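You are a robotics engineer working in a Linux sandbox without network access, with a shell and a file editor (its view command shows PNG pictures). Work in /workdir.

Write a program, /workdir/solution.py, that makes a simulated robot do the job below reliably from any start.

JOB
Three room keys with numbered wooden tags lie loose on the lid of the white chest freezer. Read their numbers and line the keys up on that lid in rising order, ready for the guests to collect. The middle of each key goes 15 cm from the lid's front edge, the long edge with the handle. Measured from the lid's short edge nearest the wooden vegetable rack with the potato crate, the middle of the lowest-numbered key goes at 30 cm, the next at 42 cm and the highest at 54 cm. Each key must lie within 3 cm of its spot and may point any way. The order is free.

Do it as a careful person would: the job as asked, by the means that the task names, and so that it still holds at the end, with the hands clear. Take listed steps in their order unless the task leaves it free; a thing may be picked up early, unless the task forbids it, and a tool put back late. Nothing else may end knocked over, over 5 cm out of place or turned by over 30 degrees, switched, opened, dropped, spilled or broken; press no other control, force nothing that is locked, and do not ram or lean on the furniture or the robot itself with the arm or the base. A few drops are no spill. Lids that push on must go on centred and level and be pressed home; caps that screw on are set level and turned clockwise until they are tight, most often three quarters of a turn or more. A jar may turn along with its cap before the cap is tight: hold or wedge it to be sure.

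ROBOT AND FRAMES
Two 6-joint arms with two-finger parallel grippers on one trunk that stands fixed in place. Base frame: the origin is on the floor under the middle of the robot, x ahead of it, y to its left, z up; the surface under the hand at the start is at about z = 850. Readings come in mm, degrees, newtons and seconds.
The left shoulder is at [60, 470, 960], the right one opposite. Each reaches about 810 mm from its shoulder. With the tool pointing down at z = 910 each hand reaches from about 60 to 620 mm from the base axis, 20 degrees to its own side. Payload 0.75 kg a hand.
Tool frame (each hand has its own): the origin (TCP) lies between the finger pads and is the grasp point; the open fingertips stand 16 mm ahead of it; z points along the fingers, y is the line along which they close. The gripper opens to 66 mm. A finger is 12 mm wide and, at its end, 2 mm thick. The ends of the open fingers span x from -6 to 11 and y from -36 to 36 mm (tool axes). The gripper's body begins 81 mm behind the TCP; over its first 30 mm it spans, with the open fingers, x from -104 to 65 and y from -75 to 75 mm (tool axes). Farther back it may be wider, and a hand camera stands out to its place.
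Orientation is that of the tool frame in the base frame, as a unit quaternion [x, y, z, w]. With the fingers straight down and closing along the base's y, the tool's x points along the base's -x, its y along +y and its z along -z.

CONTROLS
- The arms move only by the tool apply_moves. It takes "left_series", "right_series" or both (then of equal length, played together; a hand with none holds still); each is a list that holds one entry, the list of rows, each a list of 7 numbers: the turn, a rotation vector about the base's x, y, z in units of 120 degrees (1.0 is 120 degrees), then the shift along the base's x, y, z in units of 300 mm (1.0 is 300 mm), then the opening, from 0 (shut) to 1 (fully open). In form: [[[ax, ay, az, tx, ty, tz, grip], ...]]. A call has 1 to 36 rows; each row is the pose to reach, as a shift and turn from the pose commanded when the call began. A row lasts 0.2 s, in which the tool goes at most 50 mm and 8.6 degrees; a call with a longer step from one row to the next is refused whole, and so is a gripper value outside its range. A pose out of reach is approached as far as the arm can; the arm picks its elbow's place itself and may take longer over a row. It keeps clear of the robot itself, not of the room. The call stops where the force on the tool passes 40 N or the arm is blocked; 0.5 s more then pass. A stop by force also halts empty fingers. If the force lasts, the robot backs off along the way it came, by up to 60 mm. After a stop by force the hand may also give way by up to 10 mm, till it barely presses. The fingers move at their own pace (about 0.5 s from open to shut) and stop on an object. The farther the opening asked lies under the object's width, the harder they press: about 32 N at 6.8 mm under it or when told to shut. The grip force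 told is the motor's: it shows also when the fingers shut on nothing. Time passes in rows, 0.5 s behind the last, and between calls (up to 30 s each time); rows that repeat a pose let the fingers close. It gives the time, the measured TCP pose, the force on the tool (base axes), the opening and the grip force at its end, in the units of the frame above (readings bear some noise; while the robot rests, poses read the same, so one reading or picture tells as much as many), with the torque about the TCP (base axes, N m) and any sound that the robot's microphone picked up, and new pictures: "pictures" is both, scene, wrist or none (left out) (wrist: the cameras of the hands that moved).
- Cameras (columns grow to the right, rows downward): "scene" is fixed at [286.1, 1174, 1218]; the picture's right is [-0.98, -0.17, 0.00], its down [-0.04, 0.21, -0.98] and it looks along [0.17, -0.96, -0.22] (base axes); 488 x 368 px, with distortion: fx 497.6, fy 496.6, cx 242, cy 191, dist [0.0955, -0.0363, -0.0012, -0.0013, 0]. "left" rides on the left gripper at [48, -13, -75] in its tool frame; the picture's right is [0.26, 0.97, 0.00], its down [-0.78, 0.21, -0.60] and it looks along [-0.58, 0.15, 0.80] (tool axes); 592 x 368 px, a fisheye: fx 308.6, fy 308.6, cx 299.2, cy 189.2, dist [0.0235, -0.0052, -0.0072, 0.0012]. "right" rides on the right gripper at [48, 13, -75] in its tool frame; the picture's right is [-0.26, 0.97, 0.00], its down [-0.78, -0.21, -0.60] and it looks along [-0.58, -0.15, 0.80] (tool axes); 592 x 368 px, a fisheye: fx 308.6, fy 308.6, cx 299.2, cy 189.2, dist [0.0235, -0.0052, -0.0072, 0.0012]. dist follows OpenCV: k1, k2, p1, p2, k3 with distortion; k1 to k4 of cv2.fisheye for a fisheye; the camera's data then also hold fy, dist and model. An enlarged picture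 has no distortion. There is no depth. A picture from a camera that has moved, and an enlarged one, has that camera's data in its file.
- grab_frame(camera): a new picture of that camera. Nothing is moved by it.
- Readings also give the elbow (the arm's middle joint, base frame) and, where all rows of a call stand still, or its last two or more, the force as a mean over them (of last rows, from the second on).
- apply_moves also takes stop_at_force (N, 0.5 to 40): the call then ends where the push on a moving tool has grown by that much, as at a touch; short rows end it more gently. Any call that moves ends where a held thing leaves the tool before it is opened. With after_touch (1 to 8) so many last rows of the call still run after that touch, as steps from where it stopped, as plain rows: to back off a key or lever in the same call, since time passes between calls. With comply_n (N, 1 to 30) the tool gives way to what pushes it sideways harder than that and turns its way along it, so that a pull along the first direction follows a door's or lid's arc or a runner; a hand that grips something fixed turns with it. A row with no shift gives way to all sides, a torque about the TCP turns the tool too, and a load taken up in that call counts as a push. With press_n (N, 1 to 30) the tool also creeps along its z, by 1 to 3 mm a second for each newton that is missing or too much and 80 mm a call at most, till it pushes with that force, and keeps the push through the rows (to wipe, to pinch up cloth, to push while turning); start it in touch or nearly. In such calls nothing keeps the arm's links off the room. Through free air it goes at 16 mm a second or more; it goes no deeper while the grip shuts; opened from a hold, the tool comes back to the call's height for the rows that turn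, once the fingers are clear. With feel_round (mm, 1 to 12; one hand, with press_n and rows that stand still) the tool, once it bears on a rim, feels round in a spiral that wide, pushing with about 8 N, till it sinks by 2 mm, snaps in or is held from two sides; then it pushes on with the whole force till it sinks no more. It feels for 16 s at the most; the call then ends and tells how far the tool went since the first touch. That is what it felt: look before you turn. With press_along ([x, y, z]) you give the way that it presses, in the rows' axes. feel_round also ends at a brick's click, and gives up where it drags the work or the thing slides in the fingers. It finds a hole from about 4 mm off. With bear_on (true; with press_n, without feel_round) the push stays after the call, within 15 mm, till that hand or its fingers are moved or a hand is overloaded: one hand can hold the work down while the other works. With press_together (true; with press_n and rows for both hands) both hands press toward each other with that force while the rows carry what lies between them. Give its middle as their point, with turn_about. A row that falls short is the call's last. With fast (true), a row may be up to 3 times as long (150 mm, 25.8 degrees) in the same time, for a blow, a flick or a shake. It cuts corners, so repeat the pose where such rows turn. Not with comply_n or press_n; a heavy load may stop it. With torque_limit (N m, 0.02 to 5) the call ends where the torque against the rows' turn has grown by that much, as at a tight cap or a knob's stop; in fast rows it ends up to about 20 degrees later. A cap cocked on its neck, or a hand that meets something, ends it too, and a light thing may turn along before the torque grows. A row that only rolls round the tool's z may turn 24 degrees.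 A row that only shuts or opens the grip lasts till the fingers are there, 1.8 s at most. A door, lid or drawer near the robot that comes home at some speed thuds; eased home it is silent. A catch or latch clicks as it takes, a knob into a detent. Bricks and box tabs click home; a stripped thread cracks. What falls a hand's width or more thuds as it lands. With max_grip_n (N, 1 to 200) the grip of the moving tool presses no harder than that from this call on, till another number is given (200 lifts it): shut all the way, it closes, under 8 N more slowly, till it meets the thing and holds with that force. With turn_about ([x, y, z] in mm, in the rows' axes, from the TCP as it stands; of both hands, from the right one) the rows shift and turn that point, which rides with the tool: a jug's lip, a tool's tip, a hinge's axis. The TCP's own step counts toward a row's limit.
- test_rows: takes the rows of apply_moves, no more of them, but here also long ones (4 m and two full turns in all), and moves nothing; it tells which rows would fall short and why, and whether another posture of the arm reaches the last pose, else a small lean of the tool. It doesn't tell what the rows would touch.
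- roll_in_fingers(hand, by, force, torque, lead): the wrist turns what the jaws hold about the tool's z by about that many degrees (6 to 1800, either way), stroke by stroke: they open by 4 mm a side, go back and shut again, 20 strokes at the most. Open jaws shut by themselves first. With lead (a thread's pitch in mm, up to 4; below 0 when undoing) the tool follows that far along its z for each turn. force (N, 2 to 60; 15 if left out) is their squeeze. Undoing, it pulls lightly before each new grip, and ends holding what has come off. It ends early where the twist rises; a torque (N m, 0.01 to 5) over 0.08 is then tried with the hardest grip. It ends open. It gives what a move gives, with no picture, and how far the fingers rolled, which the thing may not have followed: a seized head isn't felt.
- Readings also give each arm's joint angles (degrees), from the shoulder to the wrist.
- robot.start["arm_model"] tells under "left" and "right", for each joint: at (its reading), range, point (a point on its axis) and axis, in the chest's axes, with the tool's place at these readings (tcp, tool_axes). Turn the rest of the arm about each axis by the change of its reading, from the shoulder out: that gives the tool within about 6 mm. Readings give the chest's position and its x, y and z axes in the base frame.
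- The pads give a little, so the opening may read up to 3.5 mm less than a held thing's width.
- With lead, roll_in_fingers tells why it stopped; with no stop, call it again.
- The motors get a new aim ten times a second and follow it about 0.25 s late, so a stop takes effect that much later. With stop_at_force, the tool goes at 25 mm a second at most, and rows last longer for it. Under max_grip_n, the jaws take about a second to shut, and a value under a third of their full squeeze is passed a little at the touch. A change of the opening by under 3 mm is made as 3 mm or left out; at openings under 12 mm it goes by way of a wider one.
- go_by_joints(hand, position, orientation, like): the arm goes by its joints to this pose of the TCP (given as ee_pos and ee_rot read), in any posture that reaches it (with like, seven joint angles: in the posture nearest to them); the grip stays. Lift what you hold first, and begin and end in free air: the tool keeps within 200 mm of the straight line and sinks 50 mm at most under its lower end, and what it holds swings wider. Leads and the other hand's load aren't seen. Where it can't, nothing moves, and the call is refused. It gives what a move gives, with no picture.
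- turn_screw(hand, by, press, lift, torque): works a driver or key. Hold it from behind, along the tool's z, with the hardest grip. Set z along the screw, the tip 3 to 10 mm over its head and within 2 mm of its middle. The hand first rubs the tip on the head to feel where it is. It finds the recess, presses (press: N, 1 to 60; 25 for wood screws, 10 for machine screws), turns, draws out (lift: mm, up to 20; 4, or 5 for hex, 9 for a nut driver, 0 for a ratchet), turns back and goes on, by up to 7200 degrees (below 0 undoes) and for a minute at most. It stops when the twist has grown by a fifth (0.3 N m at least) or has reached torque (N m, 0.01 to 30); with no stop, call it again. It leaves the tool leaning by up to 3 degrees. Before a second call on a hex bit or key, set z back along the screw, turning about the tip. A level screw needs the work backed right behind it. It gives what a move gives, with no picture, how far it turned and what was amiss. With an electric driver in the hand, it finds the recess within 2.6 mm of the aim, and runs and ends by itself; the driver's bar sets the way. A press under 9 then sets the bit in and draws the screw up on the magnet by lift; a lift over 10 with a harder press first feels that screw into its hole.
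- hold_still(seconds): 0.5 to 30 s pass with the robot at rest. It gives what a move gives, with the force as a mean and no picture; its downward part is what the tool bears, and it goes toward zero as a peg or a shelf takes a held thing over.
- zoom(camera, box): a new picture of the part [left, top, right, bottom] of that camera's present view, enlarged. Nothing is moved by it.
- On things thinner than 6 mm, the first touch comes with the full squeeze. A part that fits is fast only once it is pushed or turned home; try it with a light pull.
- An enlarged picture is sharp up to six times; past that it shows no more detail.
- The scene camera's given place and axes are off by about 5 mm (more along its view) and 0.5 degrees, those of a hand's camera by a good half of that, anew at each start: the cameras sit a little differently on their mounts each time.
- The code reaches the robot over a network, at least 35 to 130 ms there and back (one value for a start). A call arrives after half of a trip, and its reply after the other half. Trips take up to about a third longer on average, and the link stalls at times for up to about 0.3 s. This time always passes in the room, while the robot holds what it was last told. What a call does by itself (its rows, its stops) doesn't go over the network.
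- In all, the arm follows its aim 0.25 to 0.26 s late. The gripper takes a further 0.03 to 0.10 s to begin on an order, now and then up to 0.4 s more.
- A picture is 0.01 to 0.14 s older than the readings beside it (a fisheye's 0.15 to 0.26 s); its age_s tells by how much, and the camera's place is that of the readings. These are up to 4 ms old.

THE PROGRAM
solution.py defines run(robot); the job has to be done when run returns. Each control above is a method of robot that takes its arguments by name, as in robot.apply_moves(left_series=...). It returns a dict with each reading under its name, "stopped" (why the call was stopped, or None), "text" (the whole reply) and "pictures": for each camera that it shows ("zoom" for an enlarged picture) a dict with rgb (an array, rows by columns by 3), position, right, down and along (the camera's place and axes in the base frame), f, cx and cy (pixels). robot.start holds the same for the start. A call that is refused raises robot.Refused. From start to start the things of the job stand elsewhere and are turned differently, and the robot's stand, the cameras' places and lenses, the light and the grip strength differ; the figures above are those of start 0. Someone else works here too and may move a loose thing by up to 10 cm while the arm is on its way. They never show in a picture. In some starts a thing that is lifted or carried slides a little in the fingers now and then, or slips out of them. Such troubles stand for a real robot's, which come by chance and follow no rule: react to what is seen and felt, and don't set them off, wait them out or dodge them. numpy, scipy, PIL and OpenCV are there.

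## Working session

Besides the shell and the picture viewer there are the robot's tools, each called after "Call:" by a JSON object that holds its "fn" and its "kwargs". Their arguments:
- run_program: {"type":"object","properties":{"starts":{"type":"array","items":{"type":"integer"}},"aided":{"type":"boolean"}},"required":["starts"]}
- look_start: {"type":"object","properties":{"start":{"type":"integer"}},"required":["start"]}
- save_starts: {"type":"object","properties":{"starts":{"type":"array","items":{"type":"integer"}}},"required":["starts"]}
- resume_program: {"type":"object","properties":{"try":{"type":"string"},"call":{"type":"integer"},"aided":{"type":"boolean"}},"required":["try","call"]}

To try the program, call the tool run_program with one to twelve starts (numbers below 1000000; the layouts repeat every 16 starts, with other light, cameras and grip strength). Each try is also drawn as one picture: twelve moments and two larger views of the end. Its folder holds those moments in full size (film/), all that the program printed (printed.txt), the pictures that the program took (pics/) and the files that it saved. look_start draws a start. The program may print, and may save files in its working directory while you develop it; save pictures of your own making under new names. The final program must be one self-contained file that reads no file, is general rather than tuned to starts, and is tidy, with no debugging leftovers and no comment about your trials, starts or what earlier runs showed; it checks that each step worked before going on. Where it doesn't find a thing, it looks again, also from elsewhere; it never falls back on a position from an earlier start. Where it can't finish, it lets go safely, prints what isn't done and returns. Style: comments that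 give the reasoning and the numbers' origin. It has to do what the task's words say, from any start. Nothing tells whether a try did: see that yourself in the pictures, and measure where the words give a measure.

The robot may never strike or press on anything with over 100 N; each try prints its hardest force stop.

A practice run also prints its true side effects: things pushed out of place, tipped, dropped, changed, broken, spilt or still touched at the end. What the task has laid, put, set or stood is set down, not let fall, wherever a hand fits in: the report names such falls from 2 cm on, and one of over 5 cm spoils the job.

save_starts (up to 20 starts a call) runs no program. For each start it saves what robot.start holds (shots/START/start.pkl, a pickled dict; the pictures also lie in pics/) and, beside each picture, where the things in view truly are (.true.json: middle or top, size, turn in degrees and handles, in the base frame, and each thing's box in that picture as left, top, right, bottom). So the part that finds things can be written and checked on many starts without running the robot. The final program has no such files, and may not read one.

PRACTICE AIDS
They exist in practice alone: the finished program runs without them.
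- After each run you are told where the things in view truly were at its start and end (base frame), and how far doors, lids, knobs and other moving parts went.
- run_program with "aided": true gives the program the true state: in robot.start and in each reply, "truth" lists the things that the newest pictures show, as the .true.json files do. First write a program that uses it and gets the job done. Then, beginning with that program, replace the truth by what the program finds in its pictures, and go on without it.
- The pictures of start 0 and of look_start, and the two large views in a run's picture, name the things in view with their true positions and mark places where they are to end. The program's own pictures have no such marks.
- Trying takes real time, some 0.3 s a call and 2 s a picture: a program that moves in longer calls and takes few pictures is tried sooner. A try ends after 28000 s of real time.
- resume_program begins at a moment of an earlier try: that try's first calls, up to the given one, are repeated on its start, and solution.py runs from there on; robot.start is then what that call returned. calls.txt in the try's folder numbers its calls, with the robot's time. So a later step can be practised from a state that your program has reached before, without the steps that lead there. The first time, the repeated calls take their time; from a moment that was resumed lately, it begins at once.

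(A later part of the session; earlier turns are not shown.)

View /workdir/dev/m.png

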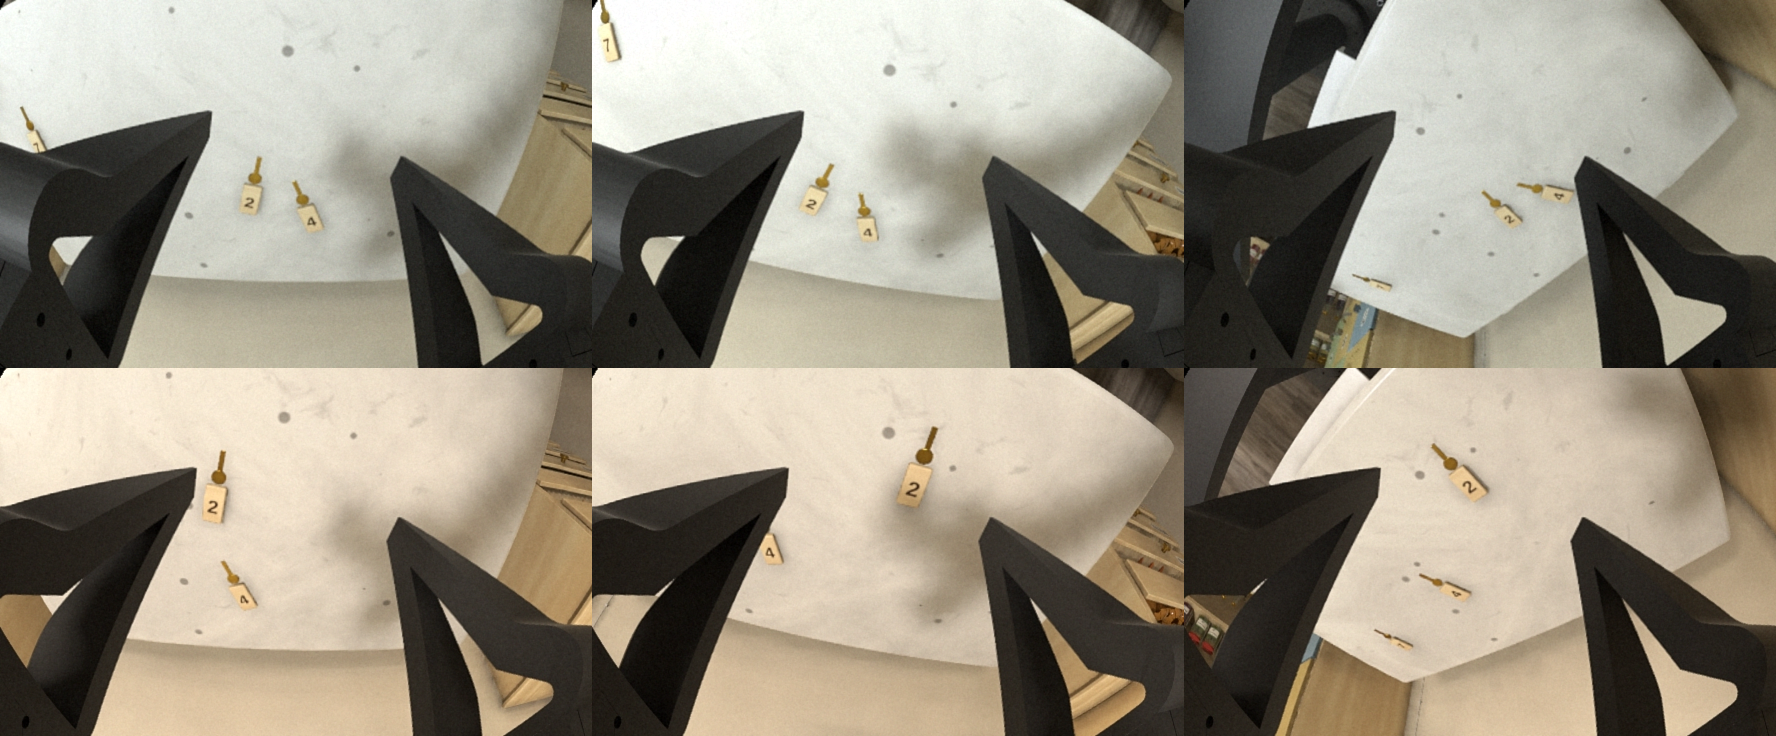

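View /workdir/runs/012_start4801/film.png

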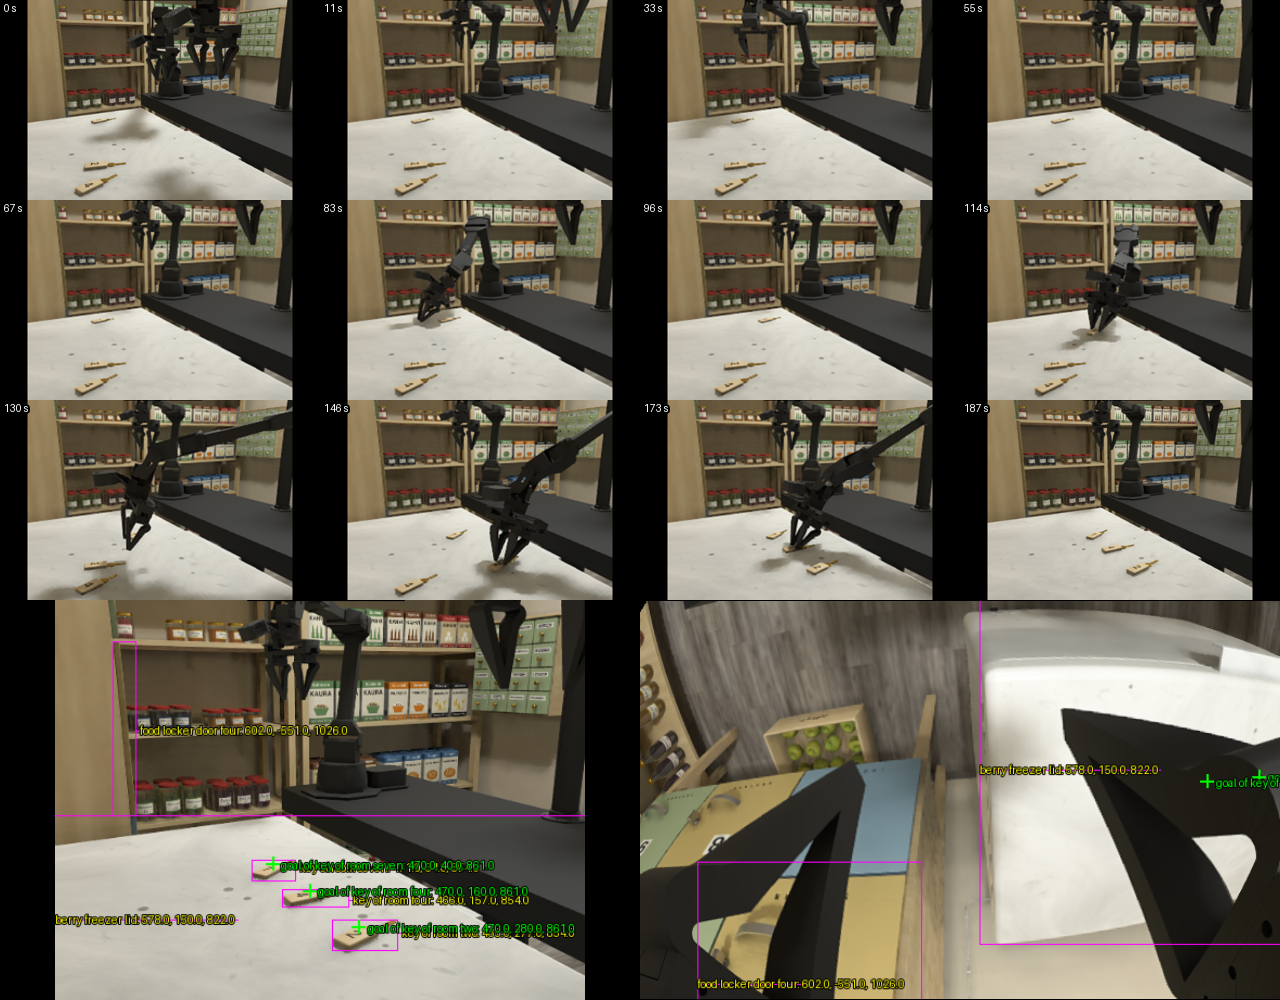

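Call:
{"fn": "run_program", "kwargs": {"starts": [22412,24013,25614,27215,320004,480006,640010,720007,880015,960013,160014,240012]}}

```text
start 22412: the program ran to its end; ended at 159 s after 119 calls; force stops 0; side effects: none; picture: runs/013_start22412/film.png
truly, at the start (base frame, mm): key of room two middle [552.0, 205.0, 854.0], turned 75.0 degrees; berry freezer lid middle [578.0, 200.0, 822.0], turned to -0.0 degrees (shut 0.0, open 80.0); key of room four middle [585.0, 347.0, 854.0], turned 110.0 degrees; key of room seven middle [423.0, 7.0, 854.0], turned 100.0 degrees
truly, at the end (base frame, mm): key of room two middle [473.0, 330.0, 854.0], turned 105.0 degrees; berry freezer lid middle [578.0, 200.0, 822.0], turned to -0.0 degrees (shut 0.0, open 80.0); key of room four middle [466.0, 209.0, 854.0], turned 90.0 degrees; key of room seven middle [466.0, 89.0, 854.0], turned 89.0 degrees; food locker door four middle [602.0, -501.0, 1026.0], turned to 0.0 degrees (shut 0.0, open 100.0)
truly, parts that move: berry freezer lid turns from 0 (shut) to 80 (open) degrees: -0 at the start, -0 to -0 on the way, -0 at the end; food locker door four turns from 0 (shut) to 100 (open) degrees: 0 at the start, 0 to 0 on the way, 0 at the end
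Looking again: key 2 isn't where it was seen.
Done: the keys [2, 4, 7] lie on their spots.

start 24013: the program ran to its end; ended at 167 s after 115 calls; force stops 0; side effects: none; picture: runs/013_start24013/film.png
truly, at the start (base frame, mm): key of room two middle [640.0, 62.0, 854.0], turned 75.0 degrees; berry freezer lid middle [578.0, 150.0, 822.0], turned to -0.0 degrees (shut 0.0, open 80.0); key of room four middle [543.0, 188.0, 854.0], turned 110.0 degrees; key of room seven middle [552.0, -75.0, 854.0], turned 100.0 degrees
truly, at the end (base frame, mm): key of room two middle [468.0, 276.0, 854.0], turned 104.0 degrees; berry freezer lid middle [578.0, 150.0, 822.0], turned to -0.0 degrees (shut 0.0, open 80.0); key of room four middle [466.0, 157.0, 854.0], turned 89.0 degrees; key of room seven middle [472.0, 31.0, 854.0], turned 121.0 degrees; food locker door four middle [602.0, -551.0, 1026.0], turned to 0.0 degrees (shut 0.0, open 100.0)
truly, parts that move: berry freezer lid turns from 0 (shut) to 80 (open) degrees: -0 at the start, -0 to -0 on the way, -0 at the end; food locker door four turns from 0 (shut) to 100 (open) degrees: 0 at the start, 0 to 0 on the way, 0 at the end
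Looking again: key 4 isn't where it was seen.
Done: the keys [2, 4, 7] lie on their spots.

start 25614: the program ran to its end; ended at 156 s after 108 calls; force stops 0; side effects: none; picture: runs/013_start25614/film.png
truly, at the start (base frame, mm): key of room two middle [535.0, 89.0, 854.0], turned 75.0 degrees; berry freezer lid middle [578.0, 150.0, 822.0], turned to -0.0 degrees (shut 0.0, open 80.0); key of room four middle [663.0, 313.0, 854.0], turned 110.0 degrees; key of room seven middle [513.0, -107.0, 854.0], turned 100.0 degrees
truly, at the end (base frame, mm): key of room two middle [466.0, 276.0, 854.0], turned 90.0 degrees; berry freezer lid middle [578.0, 150.0, 822.0], turned to -0.0 degrees (shut 0.0, open 80.0); key of room four middle [466.0, 157.0, 854.0], turned 90.0 degrees; key of room seven middle [471.0, 34.0, 854.0], turned 120.0 degrees; food locker door four middle [602.0, -551.0, 1026.0], turned to 0.0 degrees (shut 0.0, open 100.0)
truly, parts that move: berry freezer lid turns from 0 (shut) to 80 (open) degrees: -0 at the start, -0 to -0 on the way, -0 at the end; food locker door four turns from 0 (shut) to 100 (open) degrees: 0 at the start, 0 to 0 on the way, 0 at the end
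Done: the keys [2, 4, 7] lie on their spots.

start 27215: the program ran to its end; ended at 195 s after 139 calls; force stops 0; side effects: none; picture: runs/013_start27215/film.png
truly, at the start (base frame, mm): key of room two middle [637.0, 101.0, 854.0], turned 75.0 degrees; berry freezer lid middle [628.0, 100.0, 822.0], turned to -0.0 degrees (shut 0.0, open 80.0); key of room four middle [698.0, 202.0, 854.0], turned 110.0 degrees; key of room seven middle [615.0, -172.0, 854.0], turned 100.0 degrees
truly, at the end (base frame, mm): key of room two middle [521.0, 225.0, 854.0], turned 104.0 degrees; berry freezer lid middle [628.0, 100.0, 822.0], turned to -0.0 degrees (shut 0.0, open 80.0); key of room four middle [523.0, 106.0, 854.0], turned 89.0 degrees; key of room seven middle [516.0, -16.0, 854.0], turned 122.0 degrees
truly, parts that move: berry freezer lid turns from 0 (shut) to 80 (open) degrees: -0 at the start, -0 to -0 on the way, -0 at the end; food locker door four turns from 0 (shut) to 100 (open) degrees: 0 at the start, 0 to 0 on the way, 0 at the end
Looking again: key 2 wasn't caught.
Done: the keys [2, 4, 7] lie on their spots.

start 320004: the program ran to its end; ended at 147 s after 105 calls; force stops 0; side effects: none; picture: runs/013_start320004/film.png
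truly, at the start (base frame, mm): key of room two middle [525.0, 155.0, 854.0], turned 75.0 degrees; berry freezer lid middle [578.0, 150.0, 822.0], turned to -0.0 degrees (shut 0.0, open 80.0); key of room four middle [677.0, 164.0, 854.0], turned 110.0 degrees; key of room seven middle [664.0, -97.0, 854.0], turned 100.0 degrees
truly, at the end (base frame, mm): key of room two middle [469.0, 276.0, 854.0], turned 90.0 degrees; berry freezer lid middle [578.0, 150.0, 822.0], turned to -0.0 degrees (shut 0.0, open 80.0); key of room four middle [474.0, 158.0, 854.0], turned 91.0 degrees; key of room seven middle [470.0, 34.0, 854.0], turned 106.0 degrees; food locker door four middle [602.0, -551.0, 1026.0], turned to 0.0 degrees (shut 0.0, open 100.0)
truly, parts that move: berry freezer lid turns from 0 (shut) to 80 (open) degrees: -0 at the start, -0 to -0 on the way, -0 at the end; food locker door four turns from 0 (shut) to 100 (open) degrees: 0 at the start, 0 to 0 on the way, 0 at the end
Done: the keys [2, 4, 7] lie on their spots.

start 480006: the program ran to its end; ended at 148 s after 96 calls; force stops 0; side effects: none; picture: runs/013_start480006/film.png
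truly, at the start (base frame, mm): key of room two middle [653.0, 117.0, 854.0], turned 75.0 degrees; berry freezer lid middle [578.0, 100.0, 822.0], turned to -0.0 degrees (shut 0.0, open 80.0); key of room four middle [589.0, 212.0, 854.0], turned 110.0 degrees; key of room seven middle [658.0, -151.0, 854.0], turned 100.0 degrees
truly, at the end (base frame, mm): key of room two middle [468.0, 225.0, 854.0], turned 91.0 degrees; berry freezer lid middle [578.0, 100.0, 822.0], turned to -0.0 degrees (shut 0.0, open 80.0); key of room four middle [466.0, 107.0, 854.0], turned 89.0 degrees; key of room seven middle [473.0, -19.0, 854.0], turned 91.0 degrees; food locker door four middle [602.0, -601.0, 1026.0], turned to 0.0 degrees (shut 0.0, open 100.0)
truly, parts that move: berry freezer lid turns from 0 (shut) to 80 (open) degrees: -0 at the start, -0 to -0 on the way, -0 at the end; food locker door four turns from 0 (shut) to 100 (open) degrees: 0 at the start, 0 to 0 on the way, 0 at the end
Done: the keys [2, 4, 7] lie on their spots.

start 640010: the program ran to its end; ended at 152 s after 107 calls; force stops 0; side effects: none; picture: runs/013_start640010/film.png
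truly, at the start (base frame, mm): key of room two middle [458.0, 87.0, 854.0], turned 75.0 degrees; berry freezer lid middle [578.0, 150.0, 822.0], turned to -0.0 degrees (shut 0.0, open 80.0); key of room four middle [662.0, 194.0, 854.0], turned 110.0 degrees; key of room seven middle [626.0, -64.0, 854.0], turned 100.0 degrees
truly, at the end (base frame, mm): key of room two middle [466.0, 277.0, 854.0], turned 90.0 degrees; berry freezer lid middle [578.0, 150.0, 822.0], turned to -0.0 degrees (shut 0.0, open 80.0); key of room four middle [471.0, 160.0, 854.0], turned 89.0 degrees; key of room seven middle [473.0, 32.0, 854.0], turned 107.0 degrees; food locker door four middle [602.0, -551.0, 1026.0], turned to 0.0 degrees (shut 0.0, open 100.0)
truly, parts that move: berry freezer lid turns from 0 (shut) to 80 (open) degrees: -0 at the start, -0 to -0 on the way, -0 at the end; food locker door four turns from 0 (shut) to 100 (open) degrees: 0 at the start, 0 to 0 on the way, 0 at the end
Looking again: key 4 isn't where it was seen.
Done: the keys [2, 4, 7] lie on their spots.

start 720007: the program ran to its end; ended at 164 s after 112 calls; force stops 0; side effects: none; picture: runs/013_start720007/film.png
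truly, at the start (base frame, mm): key of room two middle [432.0, 178.0, 854.0], turned 75.0 degrees; berry freezer lid middle [578.0, 150.0, 822.0], turned to -0.0 degrees (shut 0.0, open 80.0); key of room four middle [620.0, 175.0, 854.0], turned 110.0 degrees; key of room seven middle [624.0, -120.0, 854.0], turned 100.0 degrees
truly, at the end (base frame, mm): key of room two middle [466.0, 275.0, 854.0], turned 89.0 degrees; berry freezer lid middle [578.0, 150.0, 822.0], turned to -0.0 degrees (shut 0.0, open 80.0); key of room four middle [468.0, 157.0, 854.0], turned 90.0 degrees; key of room seven middle [471.0, 33.0, 854.0], turned 107.0 degrees; food locker door four middle [602.0, -551.0, 1026.0], turned to 0.0 degrees (shut 0.0, open 100.0)
truly, parts that move: berry freezer lid turns from 0 (shut) to 80 (open) degrees: -0 at the start, -0 to -0 on the way, -0 at the end; food locker door four turns from 0 (shut) to 100 (open) degrees: 0 at the start, 0 to 0 on the way, 0 at the end
Looking again: key 2 isn't where it was seen.
Done: the keys [2, 4, 7] lie on their spots.

start 880015: the program ran to its end; ended at 188 s after 123 calls; force stops 0; side effects: none; picture: runs/013_start880015/film.png
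truly, at the start (base frame, mm): key of room two middle [637.0, 101.0, 854.0], turned 75.0 degrees; berry freezer lid middle [628.0, 100.0, 822.0], turned to -0.0 degrees (shut 0.0, open 80.0); key of room four middle [698.0, 202.0, 854.0], turned 110.0 degrees; key of room seven middle [615.0, -172.0, 854.0], turned 100.0 degrees
truly, at the end (base frame, mm): key of room two middle [519.0, 228.0, 854.0], turned 105.0 degrees; berry freezer lid middle [628.0, 100.0, 822.0], turned to -0.0 degrees (shut 0.0, open 80.0); key of room four middle [520.0, 109.0, 854.0], turned 88.0 degrees; key of room seven middle [512.0, -18.0, 854.0], turned 121.0 degrees
truly, parts that move: berry freezer lid turns from 0 (shut) to 80 (open) degrees: -0 at the start, -0 to -0 on the way, -0 at the end; food locker door four turns from 0 (shut) to 100 (open) degrees: 0 at the start, 0 to 0 on the way, 0 at the end; food locker door seven turns from 0 (shut) to 100 (open) degrees: 0 at the start, 0 to 0 on the way, 0 at the end
Looking again: key 7 wasn't caught.
Done: the keys [2, 4, 7] lie on their spots.

start 960013: the program ran to its end; ended at 188 s after 128 calls; force stops 0; side effects: none; picture: runs/013_start960013/film.png
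truly, at the start (base frame, mm): key of room two middle [640.0, 63.0, 854.0], turned 75.0 degrees; berry freezer lid middle [578.0, 150.0, 822.0], turned to -0.0 degrees (shut 0.0, open 80.0); key of room four middle [543.0, 188.0, 854.0], turned 110.0 degrees; key of room seven middle [552.0, -75.0, 854.0], turned 100.0 degrees
truly, at the end (base frame, mm): key of room two middle [472.0, 276.0, 854.0], turned 104.0 degrees; berry freezer lid middle [578.0, 150.0, 822.0], turned to -0.0 degrees (shut 0.0, open 80.0); key of room four middle [470.0, 155.0, 854.0], turned 90.0 degrees; key of room seven middle [468.0, 32.0, 854.0], turned 121.0 degrees; food locker door four middle [602.0, -550.0, 1026.0], turned to 0.0 degrees (shut 0.0, open 100.0)
truly, parts that move: berry freezer lid turns from 0 (shut) to 80 (open) degrees: -0 at the start, -0 to -0 on the way, -0 at the end; food locker door four turns from 0 (shut) to 100 (open) degrees: 0 at the start, 0 to 0 on the way, 0 at the end
Looking again: key 4 slipped as it was lifted.
Done: the keys [2, 4, 7] lie on their spots.

start 160014: the program ran to its end; ended at 156 s after 115 calls; force stops 0; side effects: none; picture: runs/013_start160014/film.png
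truly, at the start (base frame, mm): key of room two middle [535.0, 89.0, 854.0], turned 75.0 degrees; berry freezer lid middle [578.0, 150.0, 822.0], turned to -0.0 degrees (shut 0.0, open 80.0); key of room four middle [663.0, 313.0, 854.0], turned 110.0 degrees; key of room seven middle [513.0, -107.0, 854.0], turned 100.0 degrees
truly, at the end (base frame, mm): key of room two middle [469.0, 277.0, 854.0], turned 90.0 degrees; berry freezer lid middle [578.0, 150.0, 822.0], turned to -0.0 degrees (shut 0.0, open 80.0); key of room four middle [468.0, 158.0, 854.0], turned 90.0 degrees; key of room seven middle [470.0, 34.0, 854.0], turned 121.0 degrees; food locker door four middle [602.0, -551.0, 1026.0], turned to 0.0 degrees (shut 0.0, open 100.0)
truly, parts that move: berry freezer lid turns from 0 (shut) to 80 (open) degrees: -0 at the start, -0 to -0 on the way, -0 at the end; food locker door four turns from 0 (shut) to 100 (open) degrees: 0 at the start, 0 to 0 on the way, 0 at the end; food locker door seven turns from 0 (shut) to 100 (open) degrees: 0 at the start, 0 to 0 on the way, 0 at the end
Done: the keys [2, 4, 7] lie on their spots.

start 240012: the program ran to its end; ended at 177 s after 132 calls; force stops 0; side effects: none; picture: runs/013_start240012/film.png
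truly, at the start (base frame, mm): key of room two middle [552.0, 205.0, 854.0], turned 75.0 degrees; berry freezer lid middle [578.0, 200.0, 822.0], turned to -0.0 degrees (shut 0.0, open 80.0); key of room four middle [585.0, 347.0, 854.0], turned 110.0 degrees; key of room seven middle [423.0, 7.0, 854.0], turned 100.0 degrees
truly, at the end (base frame, mm): key of room two middle [470.0, 324.0, 854.0], turned 90.0 degrees; berry freezer lid middle [578.0, 200.0, 822.0], turned to -0.0 degrees (shut 0.0, open 80.0); key of room four middle [471.0, 207.0, 854.0], turned 90.0 degrees; key of room seven middle [472.0, 87.0, 854.0], turned 89.0 degrees; food locker door four middle [602.0, -501.0, 1026.0], turned to 0.0 degrees (shut 0.0, open 100.0)
truly, parts that move: berry freezer lid turns from 0 (shut) to 80 (open) degrees: -0 at the start, -0 to -0 on the way, -0 at the end; food locker door four turns from 0 (shut) to 100 (open) degrees: 0 at the start, 0 to 0 on the way, 0 at the end; food locker turn catch four turns from 0 (shut) to 90 (open) degrees: 0 at the start, 0 to 0 on the way, 0 at the end
Looking again: key 2 wasn't caught.
Done: the keys [2, 4, 7] lie on their spots.
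```

```bash
cd /workdir && python - <<'E'
import cv2,glob,numpy as np,sys
rows=[]
for s in (27215,880015,240012,960013):
    im=cv2.imread(f'runs/013_start{s}/film.png')[:600]
    cv2.putText(im,str(s),(560,20),0,0.7,(0,255,255),2)
    rows.append(im)
cv2.imwrite('dev/m.png',np.vstack(rows[:2]));cv2.imwrite('dev/m2.png',np.vstack(rows[2:]))
E
for s in 27215 880015 240012 960013; do echo == $s; ls runs/013_start$s/pics | grep png | tail -n +14 | sed 's/.png//' | tr '\n' ' '; echo; done
```

```text
== 27215
034_left 035_zoom 036_zoom 039_left 041_left 044_left 046_left 050_right 051_zoom 054_right 055_zoom 082_left 083_zoom 100_left 101_zoom 102_zoom 105_left 106_zoom 108_left 109_zoom 132_left 133_zoom 158_left 159_zoom 160_zoom 162_left 163_zoom 
== 880015
034_left 035_zoom 036_zoom 039_left 040_zoom 044_right 045_zoom 059_left 060_zoom 062_left 063_zoom 066_left 067_zoom 071_right 072_zoom 094_left 095_zoom 116_left 117_zoom 141_left 142_zoom 143_zoom 145_left 146_zoom 
== 240012
034_left 035_zoom 036_zoom 039_left 040_zoom 042_left 043_zoom 058_left 059_zoom 060_zoom 062_left 065_left 068_left 070_left 074_right 075_zoom 079_left 080_zoom 102_left 103_zoom 126_left 127_zoom 152_left 153_zoom 154_zoom 155_zoom 
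== 960013
035_left 036_zoom 039_left 040_zoom 041_zoom 044_left 045_zoom 063_left 064_zoom 065_zoom 067_left 068_zoom 071_left 072_zoom 100_right 101_zoom 121_left 122_zoom 148_left 149_zoom 150_zoom 151_zoom 
```

View /workdir/dev/m.png

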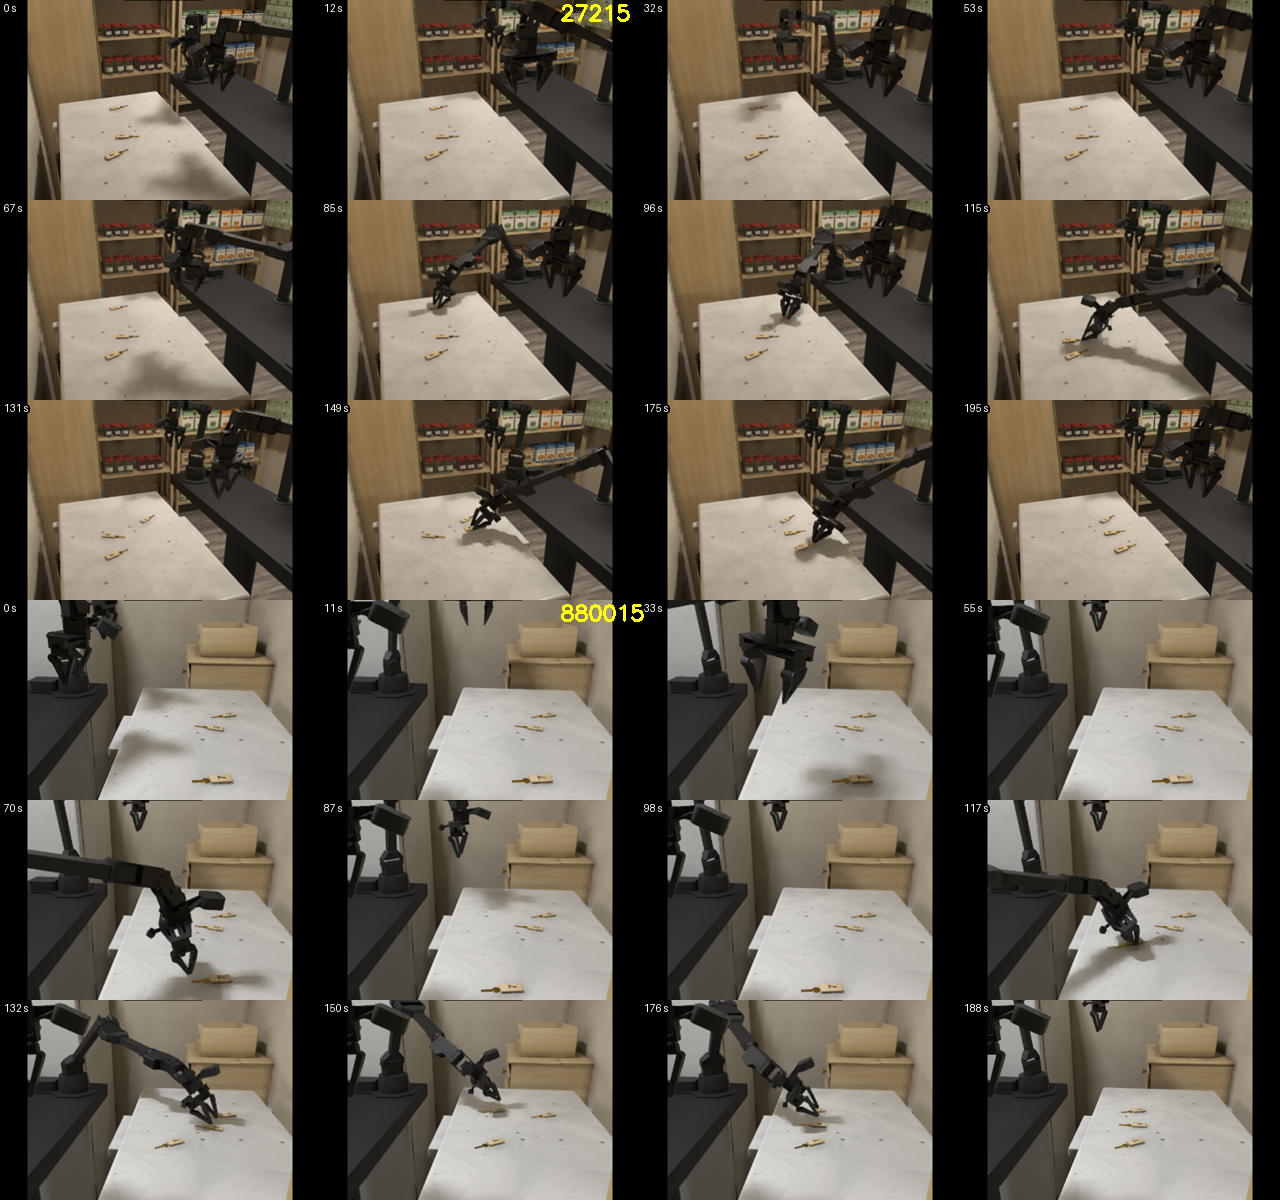

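View /workdir/dev/m2.png

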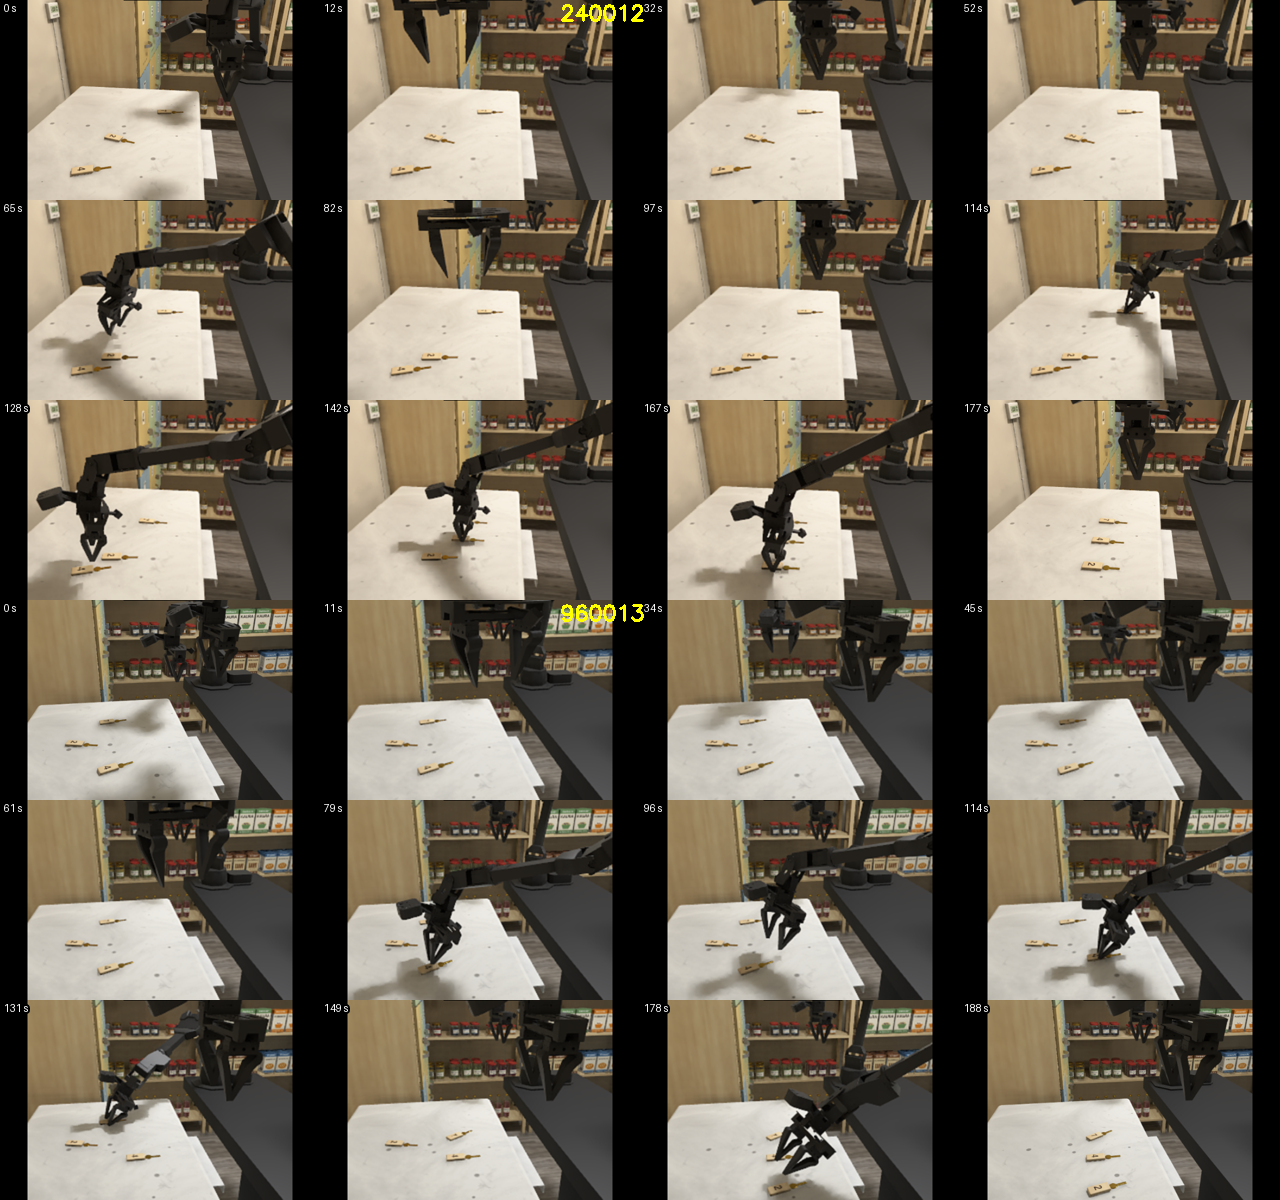

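```bash
cd /workdir && cmp solution.py runs/013_start240012/solution.py && cmp solution.py runs/012_start3200/solution.py && echo same; grep -nE "DEV|open\(|pickle|truth|imwrite|print\(" solution.py
```

```text
same
1049:                print(f"Looking again: {setback}.")
1066:        print(f"Done: the keys {sorted(job.spots())} lie on their spots.")
1069:        print(f"Not done: {impasse}. Keys not laid on their spots: {left or 'unknown'}.")
```

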